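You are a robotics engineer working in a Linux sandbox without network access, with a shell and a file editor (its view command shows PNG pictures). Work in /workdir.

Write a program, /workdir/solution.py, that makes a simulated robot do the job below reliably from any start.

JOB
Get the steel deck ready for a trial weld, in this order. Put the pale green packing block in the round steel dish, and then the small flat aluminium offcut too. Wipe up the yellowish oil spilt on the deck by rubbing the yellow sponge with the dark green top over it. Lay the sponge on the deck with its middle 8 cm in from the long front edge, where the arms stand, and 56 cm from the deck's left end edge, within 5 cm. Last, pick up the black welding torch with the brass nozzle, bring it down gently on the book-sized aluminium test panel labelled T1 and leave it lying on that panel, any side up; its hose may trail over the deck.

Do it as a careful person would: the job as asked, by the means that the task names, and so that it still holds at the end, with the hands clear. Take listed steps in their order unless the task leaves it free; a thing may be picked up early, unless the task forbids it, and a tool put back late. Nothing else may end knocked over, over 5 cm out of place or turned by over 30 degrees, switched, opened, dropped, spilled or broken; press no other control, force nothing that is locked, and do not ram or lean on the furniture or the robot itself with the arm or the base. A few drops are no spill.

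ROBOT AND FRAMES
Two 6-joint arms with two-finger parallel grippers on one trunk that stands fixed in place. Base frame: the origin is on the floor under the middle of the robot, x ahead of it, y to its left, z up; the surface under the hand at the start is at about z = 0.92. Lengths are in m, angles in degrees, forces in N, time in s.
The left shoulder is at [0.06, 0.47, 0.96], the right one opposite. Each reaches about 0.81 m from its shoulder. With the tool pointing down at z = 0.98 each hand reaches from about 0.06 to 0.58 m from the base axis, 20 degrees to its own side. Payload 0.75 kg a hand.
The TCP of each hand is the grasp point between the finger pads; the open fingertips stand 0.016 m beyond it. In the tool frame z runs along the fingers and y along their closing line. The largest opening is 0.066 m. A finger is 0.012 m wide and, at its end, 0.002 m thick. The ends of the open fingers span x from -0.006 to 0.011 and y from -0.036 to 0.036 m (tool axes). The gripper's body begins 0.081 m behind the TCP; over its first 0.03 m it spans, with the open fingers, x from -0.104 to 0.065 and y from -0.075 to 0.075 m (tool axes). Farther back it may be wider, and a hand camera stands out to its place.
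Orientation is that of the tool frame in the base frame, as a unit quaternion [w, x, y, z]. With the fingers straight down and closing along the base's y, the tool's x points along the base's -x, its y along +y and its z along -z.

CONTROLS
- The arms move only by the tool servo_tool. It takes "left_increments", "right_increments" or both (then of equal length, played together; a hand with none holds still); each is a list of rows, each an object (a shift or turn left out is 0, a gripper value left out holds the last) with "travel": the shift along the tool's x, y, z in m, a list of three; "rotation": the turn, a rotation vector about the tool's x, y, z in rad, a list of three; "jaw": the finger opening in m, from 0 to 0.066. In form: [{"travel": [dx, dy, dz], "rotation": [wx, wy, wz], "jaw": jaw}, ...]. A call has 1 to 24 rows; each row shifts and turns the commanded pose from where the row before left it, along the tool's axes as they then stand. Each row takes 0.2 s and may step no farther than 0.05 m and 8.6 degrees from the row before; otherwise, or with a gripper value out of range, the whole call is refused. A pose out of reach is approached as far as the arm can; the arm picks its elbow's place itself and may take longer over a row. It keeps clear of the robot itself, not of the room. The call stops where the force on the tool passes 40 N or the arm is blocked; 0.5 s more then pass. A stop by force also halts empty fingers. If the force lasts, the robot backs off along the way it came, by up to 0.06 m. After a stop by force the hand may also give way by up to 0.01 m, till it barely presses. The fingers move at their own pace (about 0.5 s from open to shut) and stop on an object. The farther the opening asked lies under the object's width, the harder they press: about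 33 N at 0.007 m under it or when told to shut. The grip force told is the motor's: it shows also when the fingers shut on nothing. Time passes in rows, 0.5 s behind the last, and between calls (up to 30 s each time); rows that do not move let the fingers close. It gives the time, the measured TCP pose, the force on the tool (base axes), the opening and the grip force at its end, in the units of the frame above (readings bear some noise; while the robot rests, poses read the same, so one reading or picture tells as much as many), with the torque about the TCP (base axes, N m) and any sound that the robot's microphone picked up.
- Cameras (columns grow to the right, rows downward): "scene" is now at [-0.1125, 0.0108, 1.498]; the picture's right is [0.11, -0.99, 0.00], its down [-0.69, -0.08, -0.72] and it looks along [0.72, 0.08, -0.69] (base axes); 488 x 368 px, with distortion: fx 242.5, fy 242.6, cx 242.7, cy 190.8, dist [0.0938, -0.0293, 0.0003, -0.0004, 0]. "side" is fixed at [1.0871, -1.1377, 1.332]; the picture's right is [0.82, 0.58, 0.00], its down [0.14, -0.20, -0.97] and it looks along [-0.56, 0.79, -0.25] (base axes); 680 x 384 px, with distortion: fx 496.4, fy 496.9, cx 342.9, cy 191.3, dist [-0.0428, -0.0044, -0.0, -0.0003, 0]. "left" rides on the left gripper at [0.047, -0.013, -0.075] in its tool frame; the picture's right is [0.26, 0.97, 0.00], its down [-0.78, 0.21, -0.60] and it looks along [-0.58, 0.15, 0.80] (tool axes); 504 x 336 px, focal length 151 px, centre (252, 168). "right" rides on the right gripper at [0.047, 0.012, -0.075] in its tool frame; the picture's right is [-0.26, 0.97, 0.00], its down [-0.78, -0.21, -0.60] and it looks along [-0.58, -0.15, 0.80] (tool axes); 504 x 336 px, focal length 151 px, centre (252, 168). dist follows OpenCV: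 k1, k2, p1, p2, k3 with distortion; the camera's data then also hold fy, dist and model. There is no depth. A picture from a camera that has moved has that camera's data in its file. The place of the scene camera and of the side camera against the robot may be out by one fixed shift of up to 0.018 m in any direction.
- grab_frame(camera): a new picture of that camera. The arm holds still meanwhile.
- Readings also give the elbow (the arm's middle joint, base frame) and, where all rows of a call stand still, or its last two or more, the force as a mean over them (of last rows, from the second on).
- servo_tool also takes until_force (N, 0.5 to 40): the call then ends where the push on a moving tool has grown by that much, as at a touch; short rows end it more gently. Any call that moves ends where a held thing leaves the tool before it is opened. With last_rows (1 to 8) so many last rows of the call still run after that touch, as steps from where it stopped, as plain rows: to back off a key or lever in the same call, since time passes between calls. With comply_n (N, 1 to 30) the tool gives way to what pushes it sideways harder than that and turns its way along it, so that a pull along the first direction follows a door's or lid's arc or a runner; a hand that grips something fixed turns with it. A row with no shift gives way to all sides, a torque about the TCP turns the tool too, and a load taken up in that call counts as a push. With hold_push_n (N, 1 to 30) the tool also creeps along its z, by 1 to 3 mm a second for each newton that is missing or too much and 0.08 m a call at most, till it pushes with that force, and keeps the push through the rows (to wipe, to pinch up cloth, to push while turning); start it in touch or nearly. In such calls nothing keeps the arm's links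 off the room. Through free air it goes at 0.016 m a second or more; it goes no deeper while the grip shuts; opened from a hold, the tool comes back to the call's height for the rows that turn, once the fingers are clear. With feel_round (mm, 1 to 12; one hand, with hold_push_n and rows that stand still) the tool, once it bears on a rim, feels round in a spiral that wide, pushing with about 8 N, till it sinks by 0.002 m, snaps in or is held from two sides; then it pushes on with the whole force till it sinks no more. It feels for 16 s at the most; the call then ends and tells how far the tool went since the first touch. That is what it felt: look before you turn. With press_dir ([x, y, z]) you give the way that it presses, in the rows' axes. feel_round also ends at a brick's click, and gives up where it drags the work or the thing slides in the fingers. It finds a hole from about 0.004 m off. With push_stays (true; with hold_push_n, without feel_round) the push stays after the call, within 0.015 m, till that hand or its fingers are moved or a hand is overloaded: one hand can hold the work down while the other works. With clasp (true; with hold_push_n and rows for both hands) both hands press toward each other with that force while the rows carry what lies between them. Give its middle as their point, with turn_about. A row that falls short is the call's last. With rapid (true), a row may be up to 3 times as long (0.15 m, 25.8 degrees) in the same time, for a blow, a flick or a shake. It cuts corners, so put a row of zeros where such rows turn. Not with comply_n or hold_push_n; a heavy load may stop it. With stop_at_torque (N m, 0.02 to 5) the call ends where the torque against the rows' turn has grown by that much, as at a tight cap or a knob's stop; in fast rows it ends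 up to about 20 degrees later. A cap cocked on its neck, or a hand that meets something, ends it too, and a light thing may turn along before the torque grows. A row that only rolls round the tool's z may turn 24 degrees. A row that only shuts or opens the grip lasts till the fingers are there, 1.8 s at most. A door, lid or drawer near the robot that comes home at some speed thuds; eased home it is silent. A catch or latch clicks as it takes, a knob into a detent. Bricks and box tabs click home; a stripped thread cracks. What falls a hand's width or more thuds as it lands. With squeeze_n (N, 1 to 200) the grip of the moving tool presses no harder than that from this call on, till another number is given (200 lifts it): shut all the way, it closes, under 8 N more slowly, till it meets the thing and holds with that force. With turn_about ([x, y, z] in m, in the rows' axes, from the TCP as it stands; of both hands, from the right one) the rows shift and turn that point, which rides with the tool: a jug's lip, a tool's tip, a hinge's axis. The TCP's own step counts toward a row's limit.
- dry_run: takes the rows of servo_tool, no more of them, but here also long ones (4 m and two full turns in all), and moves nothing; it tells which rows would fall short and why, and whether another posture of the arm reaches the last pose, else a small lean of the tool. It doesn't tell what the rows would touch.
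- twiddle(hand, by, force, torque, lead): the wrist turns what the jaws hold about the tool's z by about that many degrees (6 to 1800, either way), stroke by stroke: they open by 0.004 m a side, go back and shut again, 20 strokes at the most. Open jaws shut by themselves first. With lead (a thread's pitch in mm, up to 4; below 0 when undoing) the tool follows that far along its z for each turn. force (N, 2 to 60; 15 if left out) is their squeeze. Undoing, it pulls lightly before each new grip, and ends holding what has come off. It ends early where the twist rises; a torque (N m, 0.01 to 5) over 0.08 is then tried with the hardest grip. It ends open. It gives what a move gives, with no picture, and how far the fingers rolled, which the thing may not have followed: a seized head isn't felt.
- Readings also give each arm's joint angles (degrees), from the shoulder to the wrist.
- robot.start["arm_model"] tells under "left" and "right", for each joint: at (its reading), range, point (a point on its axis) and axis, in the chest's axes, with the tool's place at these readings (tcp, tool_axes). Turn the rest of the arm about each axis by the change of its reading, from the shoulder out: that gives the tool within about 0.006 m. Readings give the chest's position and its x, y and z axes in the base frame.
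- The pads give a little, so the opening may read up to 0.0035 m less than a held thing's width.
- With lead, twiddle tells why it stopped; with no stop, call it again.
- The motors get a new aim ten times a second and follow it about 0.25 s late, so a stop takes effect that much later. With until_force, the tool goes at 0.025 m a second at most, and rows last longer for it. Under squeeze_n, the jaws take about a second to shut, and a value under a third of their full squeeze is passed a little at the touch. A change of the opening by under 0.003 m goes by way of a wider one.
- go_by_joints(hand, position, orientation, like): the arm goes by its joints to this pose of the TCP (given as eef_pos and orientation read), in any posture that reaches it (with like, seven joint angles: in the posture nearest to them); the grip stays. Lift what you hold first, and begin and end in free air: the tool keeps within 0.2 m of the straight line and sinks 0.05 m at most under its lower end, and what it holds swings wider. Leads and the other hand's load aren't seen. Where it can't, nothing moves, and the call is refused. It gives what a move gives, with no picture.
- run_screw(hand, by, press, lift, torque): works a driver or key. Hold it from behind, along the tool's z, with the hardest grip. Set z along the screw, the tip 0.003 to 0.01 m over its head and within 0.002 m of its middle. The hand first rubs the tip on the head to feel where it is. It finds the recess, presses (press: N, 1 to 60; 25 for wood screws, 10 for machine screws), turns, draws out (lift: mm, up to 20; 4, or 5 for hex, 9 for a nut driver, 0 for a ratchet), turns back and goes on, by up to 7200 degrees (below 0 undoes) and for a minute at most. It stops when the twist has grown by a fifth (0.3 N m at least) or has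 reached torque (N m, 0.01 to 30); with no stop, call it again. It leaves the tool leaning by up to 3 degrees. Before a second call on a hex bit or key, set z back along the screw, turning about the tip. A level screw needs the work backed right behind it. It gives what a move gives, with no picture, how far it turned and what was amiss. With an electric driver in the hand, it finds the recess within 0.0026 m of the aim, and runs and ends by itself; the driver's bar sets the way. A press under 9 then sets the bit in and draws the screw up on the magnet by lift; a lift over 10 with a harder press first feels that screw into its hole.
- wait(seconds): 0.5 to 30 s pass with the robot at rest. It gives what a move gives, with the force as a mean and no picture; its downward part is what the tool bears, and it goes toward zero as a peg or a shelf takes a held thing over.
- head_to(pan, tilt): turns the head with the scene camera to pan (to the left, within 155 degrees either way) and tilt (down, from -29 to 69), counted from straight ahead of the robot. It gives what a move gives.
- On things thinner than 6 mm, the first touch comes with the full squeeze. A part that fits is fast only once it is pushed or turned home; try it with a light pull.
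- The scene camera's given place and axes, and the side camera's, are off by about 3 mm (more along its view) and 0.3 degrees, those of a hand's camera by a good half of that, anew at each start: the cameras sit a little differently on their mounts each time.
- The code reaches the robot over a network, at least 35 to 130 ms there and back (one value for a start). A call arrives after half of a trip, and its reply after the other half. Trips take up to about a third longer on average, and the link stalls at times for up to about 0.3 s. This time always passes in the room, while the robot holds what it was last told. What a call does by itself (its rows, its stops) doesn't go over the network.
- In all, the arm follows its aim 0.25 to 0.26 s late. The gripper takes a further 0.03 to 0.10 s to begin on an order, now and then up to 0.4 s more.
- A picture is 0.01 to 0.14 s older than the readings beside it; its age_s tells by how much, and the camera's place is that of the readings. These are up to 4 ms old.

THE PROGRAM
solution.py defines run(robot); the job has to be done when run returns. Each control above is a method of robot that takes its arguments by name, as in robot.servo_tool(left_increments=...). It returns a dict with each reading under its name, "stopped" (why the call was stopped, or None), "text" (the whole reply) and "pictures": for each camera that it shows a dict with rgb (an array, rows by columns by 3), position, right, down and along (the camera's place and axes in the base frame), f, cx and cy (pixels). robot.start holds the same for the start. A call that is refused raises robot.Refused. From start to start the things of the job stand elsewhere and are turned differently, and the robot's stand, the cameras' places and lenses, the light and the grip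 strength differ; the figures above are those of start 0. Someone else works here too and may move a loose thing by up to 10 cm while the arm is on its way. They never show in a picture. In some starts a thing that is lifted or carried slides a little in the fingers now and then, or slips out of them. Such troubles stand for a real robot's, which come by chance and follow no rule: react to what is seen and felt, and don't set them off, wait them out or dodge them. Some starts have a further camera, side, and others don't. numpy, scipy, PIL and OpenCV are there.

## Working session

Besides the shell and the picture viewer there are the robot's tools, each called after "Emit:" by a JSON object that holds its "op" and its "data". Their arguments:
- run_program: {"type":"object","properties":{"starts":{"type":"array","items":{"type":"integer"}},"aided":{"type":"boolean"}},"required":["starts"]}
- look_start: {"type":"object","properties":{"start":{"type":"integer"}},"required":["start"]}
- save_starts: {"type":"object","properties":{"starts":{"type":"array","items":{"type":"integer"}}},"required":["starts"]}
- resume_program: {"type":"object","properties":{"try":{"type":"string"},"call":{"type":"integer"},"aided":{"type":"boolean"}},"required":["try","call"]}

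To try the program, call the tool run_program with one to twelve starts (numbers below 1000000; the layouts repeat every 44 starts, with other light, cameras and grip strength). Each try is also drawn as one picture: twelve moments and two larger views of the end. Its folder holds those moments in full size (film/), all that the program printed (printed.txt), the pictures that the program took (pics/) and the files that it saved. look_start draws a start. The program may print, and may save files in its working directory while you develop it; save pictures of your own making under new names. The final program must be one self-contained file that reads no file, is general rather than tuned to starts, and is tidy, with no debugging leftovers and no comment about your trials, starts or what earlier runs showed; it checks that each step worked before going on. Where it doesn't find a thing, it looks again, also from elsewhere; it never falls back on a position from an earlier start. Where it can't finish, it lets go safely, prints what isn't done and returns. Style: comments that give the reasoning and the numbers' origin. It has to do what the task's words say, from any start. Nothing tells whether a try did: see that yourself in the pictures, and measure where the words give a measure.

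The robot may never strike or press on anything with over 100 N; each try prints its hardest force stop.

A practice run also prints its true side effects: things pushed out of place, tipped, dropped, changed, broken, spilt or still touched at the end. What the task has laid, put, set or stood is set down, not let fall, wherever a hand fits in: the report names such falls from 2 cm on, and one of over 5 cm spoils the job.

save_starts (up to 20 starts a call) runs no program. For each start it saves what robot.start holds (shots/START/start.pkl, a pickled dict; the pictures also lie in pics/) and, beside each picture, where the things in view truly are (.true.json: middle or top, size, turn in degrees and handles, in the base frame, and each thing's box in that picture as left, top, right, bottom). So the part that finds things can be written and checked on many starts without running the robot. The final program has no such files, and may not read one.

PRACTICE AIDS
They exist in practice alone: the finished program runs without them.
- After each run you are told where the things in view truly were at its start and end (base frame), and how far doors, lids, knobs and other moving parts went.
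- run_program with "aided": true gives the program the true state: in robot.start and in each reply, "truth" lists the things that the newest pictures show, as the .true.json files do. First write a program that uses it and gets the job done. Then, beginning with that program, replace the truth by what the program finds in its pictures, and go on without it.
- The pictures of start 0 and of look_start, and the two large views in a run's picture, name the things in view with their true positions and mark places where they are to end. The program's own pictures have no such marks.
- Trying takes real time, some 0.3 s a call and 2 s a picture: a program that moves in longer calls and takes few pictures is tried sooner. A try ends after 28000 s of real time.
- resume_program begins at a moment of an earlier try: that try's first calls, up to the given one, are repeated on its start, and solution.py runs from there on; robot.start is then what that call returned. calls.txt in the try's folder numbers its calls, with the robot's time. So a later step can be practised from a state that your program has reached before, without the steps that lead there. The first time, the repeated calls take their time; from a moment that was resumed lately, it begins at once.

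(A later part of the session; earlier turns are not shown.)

```bash
cd /workdir && ls src dev runs && wc -l src/* && cat src/p0_head.py src/p1_view.py
```

```text
dev:
build.sh
core.py
e2.py
e3.py
e4.py
e5.py
e6.py
exp_base.py
finger.py
gt.py
lm.py
ls.py
spy.py
t1.py
t10.py
t11.py
t12.py
t13.py
t14.py
t15.py
t16.py
t17.py
t18.py
t19.py
t2.py
t20.py
t21.py
t22.py
t3.py
t4.py
t5.py
t6.py
t7.py
t8.py
t9.py
util.py

runs:
004_start0
005_start19
005_start4
005_start9
006_start4
007_start19
008_start19
009_start16
009_start3
010_start4
010_start42

src:
p0_head.py
p1_view.py
p2_solid.py
p3_edges.py
p4_deck.py
p5_torch.py
p6_arm.py
p7_plan.py
p8_cell.py
p9_job.py
  111 src/p0_head.py
  134 src/p1_view.py
  114 src/p2_solid.py
  102 src/p3_edges.py
   47 src/p4_deck.py
   69 src/p5_torch.py
  212 src/p6_arm.py
  140 src/p7_plan.py
  232 src/p8_cell.py
  273 src/p9_job.py
 1434 total
"""Gets the steel deck ready for a trial weld.

The head camera surveys the deck and says roughly where things are. The arm's
readings are some millimetres and degrees off, so every grasp is then aimed
with that hand's own camera, and every height is found by touch. Each step is
checked by eye or by the grip and is tried again from a new look if it failed.

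Lengths are in m, forces in N, angles in rad unless a name says degrees.
"""
from collections import namedtuple

import cv2
import numpy as np
from scipy.optimize import least_squares
from scipy.spatial.transform import Rotation

DECK_Z = 0.92
UP = np.array([0.0, 0.0, 1.0])
SIDES = ("left", "right")

# The robot, from its description and its arm model.
SHOULDER = {"left": np.array([0.06, 0.47, 0.96]), "right": np.array([0.06, -0.47, 0.96])}
WRIST_TO_TCP = 0.2
# Upper arm and forearm measure 0.606. Near that stretch, friction reads as a
# force that stops the arm, so it works well short of it where it can.
EASY_STRETCH, TRAVEL_STRETCH, FULL_STRETCH = 0.515, 0.55, 0.572
JAW_OPEN = 0.066
TRAVEL_Z = DECK_Z + 0.13    # an empty hand at any lean clears all that lies within its reach
TIP_BEYOND_TCP = 0.016

# The things' measured sizes: length, width, height.
PANEL_SIZE = (0.26, 0.15, 0.022)
BLOCK_SIZE = (0.072, 0.040, 0.016)
OFFCUT_SIZE = (0.060, 0.024, 0.006)
SPONGE_SIZE = (0.090, 0.060, 0.032)
PANEL_Z = DECK_Z + PANEL_SIZE[2]
DISH_RIM_RADIUS, DISH_RIM_Z = 0.072, DECK_Z + 0.042
DISH_FLOOR_RADIUS, DISH_FLOOR_Z = 0.062, DECK_Z + 0.002


class Setback(Exception):
    """A step went wrong in a way that a new look and another try may mend."""


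# ---------------------------------------------------------------- geometry

def turn(vector):
    """Rotation matrix of a rotation vector."""
    return cv2.Rodrigues(np.asarray(vector, float))[0]


def heading(yaw):
    """Level unit vector at this yaw."""
    return np.array([np.cos(yaw), np.sin(yaw), 0.0])


def bearing(vector):
    return float(np.arctan2(vector[1], vector[0]))


def wrap(angle, period=2 * np.pi):
    return (angle + period / 2) % period - period / 2


def gap(a, b):
    """Level distance between two points."""
    return float(np.hypot(a[0] - b[0], a[1] - b[1]))


def at_height(point, z):
    return np.array([point[0], point[1], z])


def oblong(length, width, z=0.0, radius=0.0):
    """Outline of a level rectangle about the origin, with rounded corners if asked."""
    points = []
    for quarter, (sx, sy) in enumerate(((1, 1), (-1, 1), (-1, -1), (1, -1))):
        corner = np.array([sx * (length / 2 - radius), sy * (width / 2 - radius), z])
        steps = np.linspace(0, 1, 4) if radius else [0.0]
        points += [corner + radius * heading((quarter + s) * np.pi / 2) for s in steps]
    return np.array(points)


def box(size):
    """Corners of a box that stands on the origin."""
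    return np.vstack([oblong(*size[:2]), oblong(*size)])


def lattice(xs, ys, zs=(0.0,)):
    return np.array([(x, y, z) for x in xs for y in ys for z in zs], float)


class Pose:
    """Where a thing lies: the middle of its foot, the yaw of its long axis, and its size as it lies."""

    def __init__(self, point, yaw=0.0, size=None):
        self.point = np.array(point, float)
        self.yaw = float(yaw)
        self.size = size

    def place(self, local):
        return np.asarray(local) @ turn(self.yaw * UP).T + self.point

    def local(self, points):
        return (np.asarray(points) - self.point) @ turn(self.yaw * UP)

    def inside(self, points):
        """How far inside its outline points lie, seen from above; negative outside."""
        return (np.array(self.size[:2]) / 2 - np.abs(self.local(points)[..., :2])).min(-1)


# ---------------------------------------------------------------- pictures

def blur(image, sigma):
    return cv2.GaussianBlur(image, (0, 0), sigma)


def grow(mask, pixels):
    disc = cv2.getStructuringElement(cv2.MORPH_ELLIPSE, (2 * pixels + 1, 2 * pixels + 1))
    return cv2.dilate(mask.astype(np.uint8), disc) > 0


def blobs(mask, least):
    """The connected parts of a mask that have at least so many pixels, largest first."""
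    count, labels, stats, _ = cv2.connectedComponentsWithStats(mask.astype(np.uint8))
    order = sorted(range(1, count), key=lambda i: -stats[i, cv2.CC_STAT_AREA])
    return [labels == i for i in order if stats[i, cv2.CC_STAT_AREA] >= least]


def sample(image, pixels):
    """Bilinear values at an array of (column, row) pairs; zero outside the image."""
    flat = np.asarray(pixels, np.float32).reshape(-1, 2)
    columns = 1024                              # remap takes maps of limited height only
    padded = np.resize(flat, (-(-len(flat) // columns), columns, 2))
    values = cv2.remap(image, padded, None, cv2.INTER_LINEAR)
    values = values.reshape((-1,) + image.shape[2:])[:len(flat)]
    return values.reshape(np.shape(pixels)[:-1] + image.shape[2:])


class View:
    """A picture with its camera, in colours that are measured against the grey deck."""

    def __init__(self, picture):
        self.rgb = np.asarray(picture["rgb"], np.float32)
        self.eye = np.array(picture["position"], float)
        self.axes = np.array([picture["right"], picture["down"], picture["along"]], float)
        self.focal = np.array([picture["f"], picture.get("fy", picture["f"])], float)
        self.centre = np.array([picture["cx"], picture["cy"]]) - 0.5    # to pixel indices
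        self.dist = np.array(picture.get("dist", np.zeros(5)), float)
        self.hidden = np.zeros(self.rgb.shape[:2], bool)
        self.tcp = None                         # a hand's camera: the point it errs about

    def balance(self):
        """Takes out exposure and colour cast; most of what is lit near the robot is bare metal."""
        x, y = np.meshgrid(np.arange(0.25, 0.8, 0.005), np.arange(-0.6, 0.6, 0.005))
        pixels, seen = self.look_up(np.stack([x, y, np.full_like(x, DECK_Z)], -1))
        colours = sample(self.rgb, pixels[seen]) if seen.sum() > 50 else self.rgb[~self.hidden]
        lit = colours[(colours.max(1) > 80) & (colours.max(1) < 245)]
        lit = lit if len(lit) > 50 else colours + 1
        white = np.median(lit / lit[:, 1:2], axis=0) * np.median(lit[:, 1])
        red, green, blue = np.moveaxis(blur(self.rgb, 0.7) / white.astype(np.float32), 2, 0)
        unclipped = self.rgb.max(2) < 250       # a clipped highlight has a false tint
        self.light = (self.rgb / white.astype(np.float32)).mean(2)
        self.value = np.maximum(np.maximum(red, green), blue)
        self.green = (green - red) * unclipped
        self.yellow = (green - blue) * unclipped
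        return self

    def nudged(self, error):
        """Eye and axes once the hand is leant about x and y through its TCP and raised."""
        lean = turn([error[0], error[1], 0.0])
        return self.tcp + lean @ (self.eye - self.tcp) + error[2] * UP, self.axes @ lean.T

    def project(self, points, error=None):
        eye, axes = (self.eye, self.axes) if error is None else self.nudged(error)
        local = (np.asarray(points) - eye) @ axes.T
        flat = local[..., :2] / np.maximum(local[..., 2:], 1e-3)
        if self.dist.any():
            # The tangential terms come to under a fifth of a pixel. The polynomial
            # folds back far outside the picture, hence the cap on the radius.
            r2 = np.minimum((flat ** 2).sum(-1, keepdims=True), 2.2)
            flat = flat * (1 + self.dist[0] * r2 + self.dist[1] * r2 ** 2 + self.dist[4] * r2 ** 3)
        return flat * self.focal + self.centre

    def look_up(self, points, error=None):
        """The points' pixels, and which of them are in the picture and not behind the robot."""
        pixels = self.project(points, error)
        rows, columns = self.hidden.shape
        seen = (pixels >= 1).all(-1) & (pixels <= (columns - 2, rows - 2)).all(-1)
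        index = np.where(seen[..., None], np.rint(pixels), 0).astype(int)
        return pixels, seen & ~self.hidden[index[..., 1], index[..., 0]]

    def rays(self, pixels):
        flat = (np.asarray(pixels, float) - self.centre) / self.focal
        if self.dist.any():
            flat = cv2.undistortPoints(flat.reshape(-1, 1, 2), np.eye(3), self.dist).reshape(flat.shape)
        return flat @ self.axes[:2] + self.axes[2]

    def on_level(self, pixels, z):
        """Where the pixels' rays meet the level at height z; far away if they don't."""
        rays = self.rays(pixels)
        return self.eye + rays * (z - self.eye[2]) / np.minimum(rays[..., 2:], -1e-3)

    def hide(self, points, margin):
        """Marks the convex outline of these points as not showing the deck."""
        points = np.asarray(points)
        points = points[(points - self.eye) @ self.axes[2] > 0.005]
        if len(points) < 3:
            return
        mask = np.zeros(self.hidden.shape, np.uint8)
        hull = cv2.convexHull(np.clip(np.rint(self.project(points)), -9999, 9999).astype(np.int32))
        cv2.fillConvexPoly(mask, hull, 1)
        self.hidden |= grow(mask, margin)


class Map:
    """A view's level at some height, seen from straight above on a regular grid."""

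    def __init__(self, view, middle, half, cell):
        self.cell = cell
        self.origin = np.array(middle, float) - (half[0], half[1], 0.0)
        rows, columns = np.indices((int(2 * half[0] / cell) + 1, int(2 * half[1] / cell) + 1))
        self.points = self.origin + cell * np.stack([rows, columns, 0 * rows], -1)
        pixels, self.seen = view.look_up(self.points)
        self.pixels = pixels.astype(np.float32)

    def of(self, image):
        return cv2.remap(image, self.pixels, None, cv2.INTER_LINEAR, borderMode=cv2.BORDER_REPLICATE)

    def cells(self, points):
        """(column, row) pairs of points, as sample takes them."""
        return ((np.asarray(points) - self.origin) / self.cell)[..., 1::-1]


# A finger's bulk in tool axes, y counted outward from its pad; fitted round its outline in the picture.
FINGER_BULK = np.array([(x, y, z) for z, xs, ys in ((0.017, (-0.007, 0.008), (0.0, 0.004)),
                                                    (-0.03, (-0.012, 0.016), (0.0, 0.042)),
                                                    (-0.06, (-0.022, 0.021), (0.0, 0.07)))
                        for x in xs for y in ys])


def finger_bulks(jaw):
    return [(FINGER_BULK + (0, jaw / 2, 0)) * (1, sign, 1) for sign in (1, -1)]
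```

```bash
cd /workdir && cat src/p2_solid.py src/p3_edges.py
```

```text
# ---------------------------------------------------------------- the block and the sponge

# How far a hand's lean (about x and y) and height may be from what is believed.
HAND_DOUBT = np.array([0.045, 0.045, 0.004])

# The block's long sides lean inward. The sponge is 25 mm of yellow foam under a
# green layer; after a fall it may lie with the foam up, or on its side.
BLOCK_SHAPE = np.vstack([oblong(*BLOCK_SIZE[:2]), oblong(BLOCK_SIZE[0], 0.028, BLOCK_SIZE[2])])
GREEN_LAYER = np.vstack([oblong(*SPONGE_SIZE[:2], z, 0.007) for z in (0.025, SPONGE_SIZE[2])])
FOAM_UP = np.vstack([oblong(*SPONGE_SIZE[:2], z, 0.007) for z in (0.007, SPONGE_SIZE[2])])
SPONGE_ON_SIDE = (SPONGE_SIZE[0], SPONGE_SIZE[2], SPONGE_SIZE[1])


def green_patches(view, block):
    """Masks of the green patches that have the block's tint, or else the sponge top's.

    Against the deck, the block is about half as much yellower as it is greener,
    the sponge's top 0.8 times as much, and the torch's teal rings hardly at all.
    """
    least = 8 if view.tcp is None else 40
    greenness = view.green / np.maximum(view.value, 0.3) * ~view.hidden     # alike in light and shade
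    for patch in blobs(greenness > 0.065, least):
        strong = patch & (view.green >= np.median(view.green[patch]))
        tint = np.median(view.yellow[strong]) / np.median(view.green[strong])
        depth = np.median(greenness[strong])
        is_block = 0.2 < tint < 0.66 and 0.08 < depth < 0.27
        is_sponge = not is_block and 0.55 < tint < 1.3 and depth > 0.16
        if is_block if block else is_sponge:
            # A little under half the colour's strength marks the outline however soft the picture is.
            yield from blobs(patch & (greenness > 0.4 * np.median(greenness[patch])), least)[:1]


def outline_of(view, patch):
    """Pixels round a patch, without those where the robot or the picture's frame cuts it."""
    fine = cv2.resize(blur(patch.astype(np.float32), 0.7), None, fx=3, fy=3) > 0.5
    contours, _ = cv2.findContours(fine.astype(np.uint8), cv2.RETR_EXTERNAL, cv2.CHAIN_APPROX_NONE)
    if not contours:
        return np.zeros((0, 2))
    pixels = (max(contours, key=len)[::3, 0] + 0.5) / 3 - 0.5
    cut = grow(view.hidden, 2)
    cut[:2] = cut[-2:] = cut[:, :2] = cut[:, -2:] = True
    index = np.rint(pixels).astype(int)
    return pixels[~cut[index[:, 1], index[:, 0]]]


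def hull_distance(corners, pixels):
    """How far each pixel lies outside (positive) the convex outline of the corners."""
    hull = corners[cv2.convexHull(corners.astype(np.float32), returnPoints=False)[:, 0]]
    sides = np.roll(hull, -1, 0) - hull
    normals = sides[:, ::-1] * (1, -1) / (np.linalg.norm(sides, axis=1, keepdims=True) + 1e-9)
    return (pixels @ normals.T - (hull * normals).sum(1)).max(1)


def fit_shape(view, patch, shape, z):
    """Fits a convex shape that stands at height z to a patch.

    Seen from a hand, the known size and the perspective also tell how the hand
    truly leans and how high it is. Returns the overlap of shape and patch
    (1 at best), the pose and that error of the hand.
    """
    pixels = outline_of(view, patch)
    if len(pixels) < 8:
        return 0.0, None, None
    spots = view.on_level(np.argwhere(patch)[:, ::-1], z + shape[:, 2].mean())
    middle = spots.mean(0)
    # Neighbouring outline pixels err together, so they count as about 40 findings.
    weight = min(1.0, np.sqrt(40 / len(pixels))) / 0.6
    free = 3 if view.tcp is None else 6

    def corners(q):
        return view.project(Pose((q[0], q[1], z), q[2]).place(shape), q[3:] if len(q) > 3 else None)

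    def misfit(q):
        off = hull_distance(corners(q), pixels)
        return np.r_[weight * off / (1 + (off / 1.5) ** 2) ** 0.25, q[3:] / HAND_DOUBT[:len(q) - 3]]

    scale = np.r_[0.002, 0.002, 0.05, HAND_DOUBT / 3]
    fits = [least_squares(misfit, (middle[0], middle[1], yaw), x_scale=scale[:3], max_nfev=15)
            for yaw in np.arange(4) * np.pi / 4]
    start = np.r_[min(fits, key=lambda fit: fit.cost).x, np.zeros(free - 3)]
    q = least_squares(misfit, start, x_scale=scale[:free], max_nfev=30).x
    drawn = np.zeros(patch.shape, np.uint8)
    hull = cv2.convexHull(np.clip(np.rint(corners(q) * 8), -30000, 30000).astype(np.int32))
    cv2.fillConvexPoly(drawn, hull, 1, shift=3)
    drawn = (drawn > 0) & ~view.hidden
    overlap = (drawn & patch).sum() / (drawn | patch).sum()
    return overlap, Pose((q[0], q[1], z), q[2]), np.r_[q[3:], np.zeros(6 - free)]


def best_fit(view, options, z, near, reach):
    """The best of several (patch, shape, size) that lie within reach of a point: (overlap, pose, hand error)."""
    best = (0.0, None, None)
    for patch, shape, size in options:
        if gap(view.on_level(np.argwhere(patch).mean(0)[::-1], z + size[2] / 2), near) < reach:
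            overlap, pose, error = fit_shape(view, patch, shape, z)
            if overlap > best[0]:
                best = (overlap, Pose(pose.point, pose.yaw, size), error)
    return best


def find_block(view, z, near, reach):
    return best_fit(view, [(patch, BLOCK_SHAPE, BLOCK_SIZE) for patch in green_patches(view, True)], z, near, reach)


def find_sponge(view, z, near, reach):
    options = [(patch, GREEN_LAYER, SPONGE_SIZE) for patch in green_patches(view, False)]
    yellowness = view.yellow / np.maximum(view.value, 0.3) * ~view.hidden
    for patch in blobs((yellowness > 0.3) & (view.green > -0.6 * view.yellow), 40):
        whole = blobs(patch | ((view.green > 0.03) & (yellowness > 0.1) & grow(patch, 30)), 1)[0]
        options += [(patch, FOAM_UP, SPONGE_SIZE)] if patch.sum() > 0.6 * whole.sum() else []
        options += [(whole, box(SPONGE_ON_SIDE), SPONGE_ON_SIDE)]
    return best_fit(view, options, z, near, reach)


# ---------------------------------------------------------------- bare metal things, by their edges

class Edges:
    """The slopes of a map's brightness. Metal on metal shows little else than its outline."""

    def __init__(self, view, level, faint):
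        self.light = level.of(view.light)
        shade = blur(np.log(np.maximum(self.light, 0.05)), 0.7)
        self.slope = [cv2.Sobel(shade, -1, 0, 1) / 8, cv2.Sobel(shade, -1, 1, 0) / 8]     # along x, along y
        self.seen, self.faint = level.seen, faint

    def across(self, yaw):
        """0 to 1: how clearly an edge runs across this direction. One of slope `faint` counts half."""
        cos, sin = np.float32([np.cos(yaw), np.sin(yaw)])
        normal = np.abs(self.slope[0] * cos + self.slope[1] * sin)
        askew = np.abs(self.slope[1] * cos - self.slope[0] * sin)
        return blur(np.where(self.seen, normal / (normal + 2 * askew + self.faint), np.float32(0.15)), 0.8)


class Hairlines:
    """The thin dark lines of a map, and the dark flanks of its steps; soft shadows don't count."""

    def __init__(self, view, level, faint):
        self.light = level.of(view.light)
        shade = blur(np.log(np.maximum(self.light, 0.05)), 0.9)
        self.bend = [cv2.Sobel(shade, -1, dx, dy) / (4 * faint) for dx, dy in ((0, 2), (1, 1), (2, 0))]
        self.seen = level.seen

    def across(self, yaw):
        """Up to 1 on a line across this direction. Grain gives either sign and cancels along a side."""
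        cos, sin = np.float32([np.cos(yaw), np.sin(yaw)])
        bend = self.bend[0] * cos ** 2 + self.bend[1] * 2 * cos * sin + self.bend[2] * sin ** 2
        return np.where(self.seen, np.clip(bend, -1, 1), np.float32(0.1))


def mean_over(image, outline, cell):
    """For each cell of a map, the mean over a line or convex area that is placed about that cell."""
    half = int(np.abs(outline).max() / cell) + 2
    kernel = np.zeros((2 * half + 1, 2 * half + 1), np.float32)
    cv2.fillConvexPoly(kernel, np.rint((outline[:, 1::-1] / cell + half) * 8).astype(np.int32), 1.0, shift=3)
    return cv2.filter2D(image, -1, kernel / kernel.sum(), borderType=cv2.BORDER_REPLICATE)


def search_oblong(level, edges, size, plain):
    """The place and yaw at which all four sides of an oblong lie best on edges: (score, pose).

    plain is 1 where the map looks like the thing's top, and less where it doesn't.
    """
    best = (0.0, None)
    for yaw in np.radians(np.arange(-90, 90, 3)):
        frame = Pose(np.zeros(3), yaw)
        corners = frame.place(oblong(*size[:2]))
        long_sides, ends = edges.across(yaw + np.pi / 2), edges.across(yaw)
        sides = [mean_over((long_sides, ends)[i % 2], corners[[i, (i + 1) % 4]], level.cell) for i in range(4)]
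        # A cell's slack allows for a scale error. By the geometric mean, one
        # strong line can't make up for sides that aren't there.
        sides = [cv2.dilate(side, np.ones((3, 3))) for side in sides]
        score = np.prod(np.maximum(sides, 0.0) + np.float32(0.05), axis=0) ** 0.25
        score *= mean_over(plain, 0.85 * corners, level.cell)
        cell = np.unravel_index(score.argmax(), score.shape)
        if score[cell] > best[0]:
            best = (float(score[cell]), Pose(level.points[cell] - size[2] * UP, yaw, size))
    return best


def find_panel(view):
    level = Map(view, (0.45, -0.15, PANEL_Z), (0.33, 0.6), 0.003)
    edges = Edges(view, level, 0.012)
    bright = np.clip((edges.light - 0.5) / 0.65, 0, 1)      # aluminium is brighter than the steel
    return search_oblong(level, edges, PANEL_SIZE, np.where(level.seen, bright, np.float32(0.7)))


def find_offcut(view, z, near, reach):
    """Looks from a hand, within reach of a point, for the offcut lying at height z: (score, pose)."""
    level = Map(view, at_height(near, z + OFFCUT_SIZE[2]), (reach + 0.035,) * 2, 0.001)
    lines = Hairlines(view, level, 0.008)
    # The panel's label is of about the same size, but bears dark writing. The block and the oil have colour.
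    marked = lines.light < 0.8 * cv2.medianBlur(np.uint8(np.clip(lines.light * 100, 0, 255)), 21) / 100
    tinted = np.maximum(np.abs(level.of(view.green)), level.of(view.yellow)) > 0.09
    plain = np.where(level.seen, np.where(marked | tinted | (lines.light < 0.5), -8.0, 1.0), 0.6)
    return search_oblong(level, lines, OFFCUT_SIZE, plain.astype(np.float32))


def find_dish(view, near, reach):
    """The place where both the rim and the edge of the floor lie best on edges: (score, pose)."""
    cell = 0.003 if view.tcp is None else 0.0015
    yaws = np.arange(20) * np.pi / 20
    score = 1.0
    for radius, z in ((DISH_RIM_RADIUS, DISH_RIM_Z), (DISH_FLOOR_RADIUS, DISH_FLOOR_Z)):
        level = Map(view, at_height(near, z), np.minimum(reach, (0.3, 0.7)) + DISH_RIM_RADIUS, cell)
        edges = Edges(view, level, 0.02)
        ring = 0.0
        for yaw in yaws:
            found = np.dstack([edges.across(yaw) * level.seen, level.seen]).astype(np.float32)
            for spoke in (radius * heading(yaw), -radius * heading(yaw)):
                ring += cv2.warpAffine(found, np.c_[np.eye(2), -spoke[1::-1] / cell], level.seen.shape[::-1])
        # The fingers and what they hold may hide up to half of the circle at no cost.
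        score = score * np.sqrt(ring[..., 0] / np.maximum(ring[..., 1], len(yaws)))
    best = np.unravel_index(score.argmax(), score.shape)
    return float(score[best]), Pose(at_height(level.points[best], DECK_Z))
```

```bash
cd /workdir && cat src/p4_deck.py src/p5_torch.py src/p6_arm.py
```

```text
# ---------------------------------------------------------------- the deck and the oil

def find_corner(view):
    """The deck's front left corner, with the yaw that points from the front edge inward; or None."""
    x, y = np.meshgrid(np.arange(0.1, 0.5, 0.003), np.arange(-0.4, 1.0, 0.003), indexing="ij")
    shade = np.log(np.maximum(view.light, 0.05))
    ahead = np.abs(y[0]) < 0.35                 # the stretch of the front edge between the arms
    best = None
    for yaw in np.radians(np.arange(-10, 10.1, 0.5)):
        points = Pose((0, 0, DECK_Z), yaw).place(np.stack([x, y, 0 * x], -1))
        pixels, seen = view.look_up(points)
        flat = sample(shade, pixels)
        # Coming from the robot, the plate's dark side gives way to its top, which stays bright.
        rise = np.median((flat[4:] - flat[:-4])[:, ahead], axis=1)
        profile = np.median(flat[:, ahead], axis=1)
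        stays_bright = np.array([profile[i + 4:i + 40].min() > -0.5 for i in range(len(rise) - 1)] + [False])
        front = int((rise * stays_bright).argmax())
        if stays_bright[front] and (best is None or rise[front] > best[0]):
            best = (rise[front], front + 2, points, flat, seen, yaw)
    if best is None or best[0] < 0.1:
        return None
    _, front, points, flat, seen, yaw = best

    # The left edge is a line square to the front edge, just where that one ends.
    top = slice(front + 4, front + 70)
    step = np.abs(flat[top, 4:] - flat[top, :-4]) * (seen[top, 4:] & seen[top, :-4])
    line = np.minimum(step, 0.25).mean(0)
    lip = np.clip(flat[front + 2] - flat[front - 2], 0, 0.15)
    ends = np.array([lip[max(i - 25, 0):i + 1].mean() - lip[i + 3:i + 28].mean() for i in range(len(line))])
    score = line * np.maximum(ends, 0) * (y[0, 2:-2] > 0.2)
    return Pose(points[front, score.argmax() + 2], yaw) if score.max() > 0.002 else None


def oil_spots(view, middle, half, least):
    """The patches, as arrays of points, that are yellower than the deck by at least so much.

    Oil is about 0.15 yellower than the deck and neither greener nor redder. That
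    tells it from rust and brass, which are redder, and from the far yellower sponge.
    """
    level = Map(view, at_height(middle, DECK_Z), half, 0.003)
    yellow, green = level.of(view.yellow), level.of(view.green)
    patches = blobs((yellow - np.median(yellow[level.seen]) > least) & level.seen, 6)
    return [level.points[patch] for patch in patches
            if np.percentile(yellow[patch], 90) < 0.28 and np.median(np.abs(green[patch])) < 0.04
            and np.median(level.of(view.value)[patch]) > 0.55]


# ---------------------------------------------------------------- the torch

# The torch's pose is that of its handle, with the yaw toward the hose.
HANDLE_RADIUS = 0.018
HANDLE_RISE = 0.021                 # of its axis over what it lies on
HANDLE_SIZE = (0.137, 2 * HANDLE_RADIUS, HANDLE_RISE + HANDLE_RADIUS)
RINGS_AT = np.array([0.021, 0.0, 0.0])
NOZZLE_AT = np.array([-0.185, -0.034, 0.0])
NOZZLE_RADIUS = 0.011
NOZZLE_SIZE = (0.056, 2 * NOZZLE_RADIUS, 2 * NOZZLE_RADIUS)
NOZZLE_SHAPE = np.array([(x, r * np.cos(a), NOZZLE_RADIUS + r * np.sin(a))
                         for x, r in ((-0.028, 0.009), (0.0, NOZZLE_RADIUS), (0.028, 0.009))
                         for a in np.arange(8) * np.pi / 4])


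def teal_spots(view, z, near, reach):
    """The middles of the few most teal patches at this height."""
    level = Map(view, at_height(near, z), (min(reach, 0.4), reach), 0.002)
    plausible = (view.yellow < 0.5 * view.green) & (view.light < 0.7)
    teal = blur(level.of(blur(view.green * plausible, 0.8)) * level.seen, 3)      # merges the three rings
    for _ in range(4):
        peak = np.unravel_index(teal.argmax(), teal.shape)
        if teal[peak] < 0.02:
            return
        patch = next(patch for patch in blobs(teal > 0.6 * teal[peak], 1) if patch[peak])
        yield level.points[patch].mean(0)
        teal[grow(patch, 12)] = 0


def find_torch(view, z, near, reach):
    """Teal rings on a thick dark bar that has a red trigger ahead of them: (score, pose)."""
    dark = np.clip((0.65 - view.light) / 0.25, 0, 1) * (view.green > -0.1)
    red = np.clip((-view.green - 0.05) / 0.1, 0, 1) * (view.yellow < 0.08)
    bar = np.arange(-0.075, 0.036, 0.01)
    # Each cue: a picture, where on the torch it should be high, and what counts where that is hidden.
    cues = ((dark, lattice(bar, (-0.014, -0.007, 0, 0.007, 0.014)), 0.7),                     # handle
            (1 - dark, lattice(bar, (-0.032, -0.024, 0.024, 0.032)), 0.5),                    # deck beside it
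            (0.5 + dark / 2, lattice(np.arange(-0.15, -0.09, 0.01), (-0.004, 0, 0.004)), 0.9),    # neck
            (0.4 + 6 * red, lattice((-0.055, -0.045, -0.035), np.arange(-0.035, 0.036, 0.007)), 0.4))    # trigger
    best = (0.0, None)
    # What shows of the rings is their upper side. That places them along the handle,
    # while the ray through their middle goes on to meet the handle's axis.
    for upper in teal_spots(view, z + HANDLE_RISE + 0.75 * HANDLE_RADIUS, near, reach):
        spot = view.on_level(view.project(upper), z + HANDLE_RISE)
        for yaw in np.radians(np.arange(0, 360, 3)):
            spots = spot + np.arange(-0.012, 0.0121, 0.0015)[:, None] * heading(yaw + np.pi / 2)
            score = 1.0
            for image, local, unknown in cues:
                pixels, seen = view.look_up(spots[:, None] + local @ turn(yaw * UP).T)
                score = score * np.minimum(np.where(seen, sample(image, pixels), unknown).mean(1), 1.0)
            if score.max() > best[0]:
                axis = Pose(at_height(spots[score.argmax()], z), yaw)
                best = (float(score.max()), Pose(axis.place(axis.local(upper) * (1, 0, 0) - RINGS_AT), yaw, HANDLE_SIZE))
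    return best


def find_nozzle(view, torch, z):
    """The brass piece about 0.19 m ahead of the handle's middle, with its yaw toward the handle; or None."""
    brass = (view.green < -0.04) & (view.yellow > 0.05) & ~view.hidden
    reach = 1 if view.tcp is None else 4        # closes the highlight that runs along it
    for patch in blobs(~grow(~grow(brass, reach), reach), 12 if view.tcp is None else 150):
        along, across, _ = torch.local(view.on_level(np.argwhere(patch).mean(0)[::-1], z + NOZZLE_RADIUS))
        if abs(along - NOZZLE_AT[0]) < 0.05 and abs(across) < 0.08:
            overlap, pose, _ = fit_shape(view, patch, NOZZLE_SHAPE, z)
            if overlap > 0.4:
                return Pose(pose.point, torch.yaw + wrap(pose.yaw - torch.yaw, np.pi), NOZZLE_SIZE)
    return None


# ---------------------------------------------------------------- the arms

def tool_axes(yaw, pitch=0.0, roll=0.0):
    """Fingers down and closing across yaw, then leant forward (pitch) and to the left (roll)."""
    return turn(yaw * UP) @ turn([roll, 0, 0]) @ turn([0, -pitch, 0]) @ np.diag([-1.0, 1.0, -1.0])


def stretch(side, points, axes):
    """Distance from the shoulder to the wrist with the TCP at these points."""
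    return np.linalg.norm(points - WRIST_TO_TCP * axes[:, 2] - SHOULDER[side], axis=-1)


def drawn_in(side, point, axes):
    """The point, moved level toward the shoulder as far as an easy stretch needs."""
    wrist = point - WRIST_TO_TCP * axes[:, 2] - SHOULDER[side]
    excess = np.hypot(wrist[0], wrist[1]) - np.sqrt(TRAVEL_STRETCH ** 2 - wrist[2] ** 2)
    return point - max(excess, 0.0) * heading(bearing(wrist))


class Arm:
    """One arm. Poses are where the hand truly is, as far as its error has been seen."""

    def __init__(self, robot, side):
        self.robot, self.side = robot, side
        self.reading = robot.start
        self.aim, self.aim_axes = self.read_pose()      # what the servo was last told
        self.error = np.zeros(3)                        # lean about x and y, and rise
        self.camera_offsets = []                        # seen along the closing line
        self.load = None                                # corners of what it holds, in tool axes
        self.held_width = 0.0
        self.parked = False

    def read_pose(self):
        w, x, y, z = self.reading[self.side + "_orientation"]
        return np.array(self.reading[self.side + "_eef_pos"]), Rotation.from_quat([x, y, z, w]).as_matrix()

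    @property
    def lean(self):
        return turn([self.error[0], self.error[1], 0.0])

    @property
    def point(self):
        return self.read_pose()[0] + self.error[2] * UP

    @property
    def axes(self):
        return self.lean @ self.read_pose()[1]

    @property
    def jaw(self):
        return self.reading[self.side + "_gripper_width"]

    def rows(self, aim, aim_axes, stride, jaw=None):
        """Rows for a straight way from the present aim to a new one, which is noted as told."""
        spin = Rotation.from_matrix(self.aim_axes.T @ aim_axes).as_rotvec()
        shift = aim - self.aim
        count = int(max(1, np.ceil(np.linalg.norm(shift) / stride), np.ceil(np.linalg.norm(spin) / 0.14)))
        rows = [{"travel": (shift / count @ self.aim_axes @ turn(spin * i / count)).tolist(),
                 "rotation": (spin / count).tolist()} for i in range(count)]
        if jaw is not None:
            rows[0]["jaw"] = float(np.clip(jaw, 0.0, JAW_OPEN))
        self.aim, self.aim_axes = np.array(aim, float), aim_axes
        return rows

    def play(self, rows, **options):
        """Sends the rows; returns why they were stopped, if they were."""
        self.parked = False
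        for first in range(0, len(rows), 24):
            self.reading = self.robot.servo_tool(**{self.side + "_increments": rows[first:first + 24]}, **options)
            if self.reading["stopped"] or "hold_push_n" in options:
                self.aim, self.aim_axes = self.read_pose()      # these leave the servo aiming where the tool is
            if self.reading["stopped"]:
                return self.reading["stopped"]
        return None

    def move(self, point, axes=None, jaw=None, stride=0.04, **options):
        axes = self.aim_axes if axes is None else self.lean.T @ axes
        return self.play(self.rows(np.asarray(point) - self.error[2] * UP, axes, stride, jaw), **options)

    def shift(self, by, stride=0.04, **options):
        return self.play(self.rows(self.aim + by, self.aim_axes, stride), **options)

    def settle(self, point, within=0.002, tries=4):
        """Friction and sag leave the tool up to 20 mm off its aim; this moves the aim to make up."""
        for _ in range(tries):
            off = point - self.point
            if np.linalg.norm(off) < within or self.shift(0.85 * off * min(1.0, 0.02 / np.linalg.norm(off))):
                return

    def go(self, point, axes=None, jaw=None, stride=0.04):
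        """A move through free air. Friction alone may stop one, so it gets a second, slower try."""
        axes = self.lean @ self.aim_axes if axes is None else axes
        for pace in (1.0, 0.5):
            stopped = self.move(point, axes, jaw, pace * stride)
            self.check_hold()
            if not stopped:
                return
        raise Setback(f"the {self.side} arm was stopped on its way")

    def rise(self, z, stride=0.02):
        """Up to this height by the readings: on its way up the tool trails its aim, the more so with a load."""
        for _ in range(5):
            if self.point[2] > z - 0.004:
                return
            self.shift(drawn_in(self.side, at_height(self.point, z + 0.004), self.axes) - self.point, stride)
            self.check_hold()

    def travel(self, point, axes, jaw):
        """Takes the empty hand up, across above everything, and down to this pose."""
        self.rise(TRAVEL_Z - 0.02)
        if gap(point, self.point) > 0.03 or np.trace(axes.T @ self.axes) < 2.9:
            self.go(drawn_in(self.side, at_height(point, max(point[2], TRAVEL_Z)), axes), axes, jaw)
        self.go(point, axes, jaw, 0.02)

    def park(self):
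        """Out of the head camera's way and the other arm's."""
        if self.parked:
            return
        self.rise(TRAVEL_Z - 0.02)
        self.error = np.zeros(3)                # it goes with the posture
        point, axes = SHOULDER[self.side] + (0.21, 0.0, 0.19), tool_axes(0.0)
        self.go(point, axes, JAW_OPEN)
        # After a stop, the aim is known only to a degree or so. A move by joints sets it exactly.
        x, y, z, w = Rotation.from_matrix(axes).as_quat()
        self.reading = self.robot.go_by_joints(hand=self.side, position=point.tolist(), orientation=[w, x, y, z],
                                               like=self.reading[self.side + "_joint angles"])
        self.parked = True

    def lower(self, z, stride=0.004):
        """Comes straight down on what should stop the TCP at about height z; True if something did.

        Friction swamps the force reading, so a touch is told by the tool falling
        behind its aim. The arm gives about 1 mm per newton, which keeps the touch light.
        """
        free_lag = 0.01
        while self.point[2] > z - 0.02:
            far = self.point[2] - (z + 0.012)
            stopped = self.shift(-np.clip(far, stride, 3 * stride) * UP)
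            lag = self.point[2] - self.aim[2]
            self.check_hold()
            if stopped or lag > (max(free_lag, 0.0) + 0.012 if far > 0 else free_lag + 0.004):
                self.shift(0.005 * UP)          # friction keeps it there, but now barely pressing
                return True
            free_lag = lag if far > 0 else min(free_lag, lag)
        return False

    def set_jaw(self, jaw, **options):
        return self.play(self.rows(self.aim, self.aim_axes, 1.0, jaw), **options)

    def shut(self, jaw, squeeze, thing):
        """Closes on a thing, and from now on watches that it stays."""
        self.set_jaw(jaw, squeeze_n=squeeze)
        self.set_jaw(jaw)                       # lets a soft grip finish closing
        self.load = (thing.place(box(thing.size)) - self.point) @ self.axes
        self.held_width = self.jaw
        self.check_hold()

    def check_hold(self):
        if self.load is None:
            return
        # Fingers that were told to stop at a width show a loss by their force alone.
        if self.jaw < 0.5 * self.held_width or self.reading[self.side + "_grasp_force"] < 1.5:
            self.load = None
            raise Setback(f"the {self.side} hand lost its grip")

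    def release(self, jaw):
        """Opens a little at a time, so that the thing settles, and draws back along the fingers."""
        self.load = None
        rows = [{"jaw": float(width)} for width in np.arange(self.jaw + 0.004, min(jaw, JAW_OPEN), 0.004)]
        self.play(rows + [{"jaw": float(min(jaw, JAW_OPEN))}], squeeze_n=200)
        self.shift(-0.06 * self.axes[:, 2], 0.015)

    def hide_in(self, view):
        """Marks where this arm may stand in the head camera's picture."""
        cube = lattice((-1, 1), (-1, 1), (-1, 1))
        joints = (SHOULDER[self.side], np.array(self.reading[self.side + "_elbow"]),
                  self.point - WRIST_TO_TCP * self.axes[:, 2])
        for near, far in zip(joints, joints[1:]):
            view.hide(np.vstack([near + 0.035 * cube, far + 0.035 * cube]), 1)
        hand = np.vstack([cube * (0.075, 0.08, 0.06) - (0.02, 0, 0.14), cube * (0.01, 0.04, 0) + (0, 0, 0.016)])
        for bulk in [hand] + ([] if self.load is None else [self.load]):
            view.hide(bulk @ self.axes.T + self.point, 3)

    def check_camera(self, view):
        """The camera sits a little off on its mount; the open fingers' inner edges show how far."""
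        point, axes = self.read_pose()
        x, y = np.meshgrid(np.linspace(-0.002, 0.004, 7), np.arange(0.028, 0.041, 0.0001))
        edges = []
        for sign in (1, -1):
            across = np.stack([x, sign * y, np.full_like(x, TIP_BEYOND_TCP)], -1) @ axes.T + point
            light = sample(view.rgb.mean(2), view.project(across)).mean(1) + 1
            fall = np.log(light[:-12] / light[12:])
            if fall.max() < 0.5:
                return                  # something dark lies behind the fingertip
            edges.append(sign * np.average(y[6:-6, 0], weights=np.maximum(fall - fall.max() / 2, 0)))
        if abs(edges[0] - edges[1] - JAW_OPEN) < 0.005:
            self.camera_offsets.append(np.mean(edges))

    def look(self):
        view = View(self.robot.grab_frame(camera=self.side)["pictures"][self.side])
        if self.jaw > JAW_OPEN - 0.0005:
            self.check_camera(view)
        view.tcp, axes = self.read_pose()
        view.eye -= axes[:, 1] * np.median(self.camera_offsets or [0.0])
        view.eye, view.axes = view.nudged(self.error)
        view.tcp = self.point
        for bulk in finger_bulks(self.jaw) + ([] if self.load is None else [self.load]):
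            view.hide(bulk @ self.axes.T + self.point, 4)
        view.hidden[300:] = True        # the gripper's own body may show along the lower border
        return view.balance()
```

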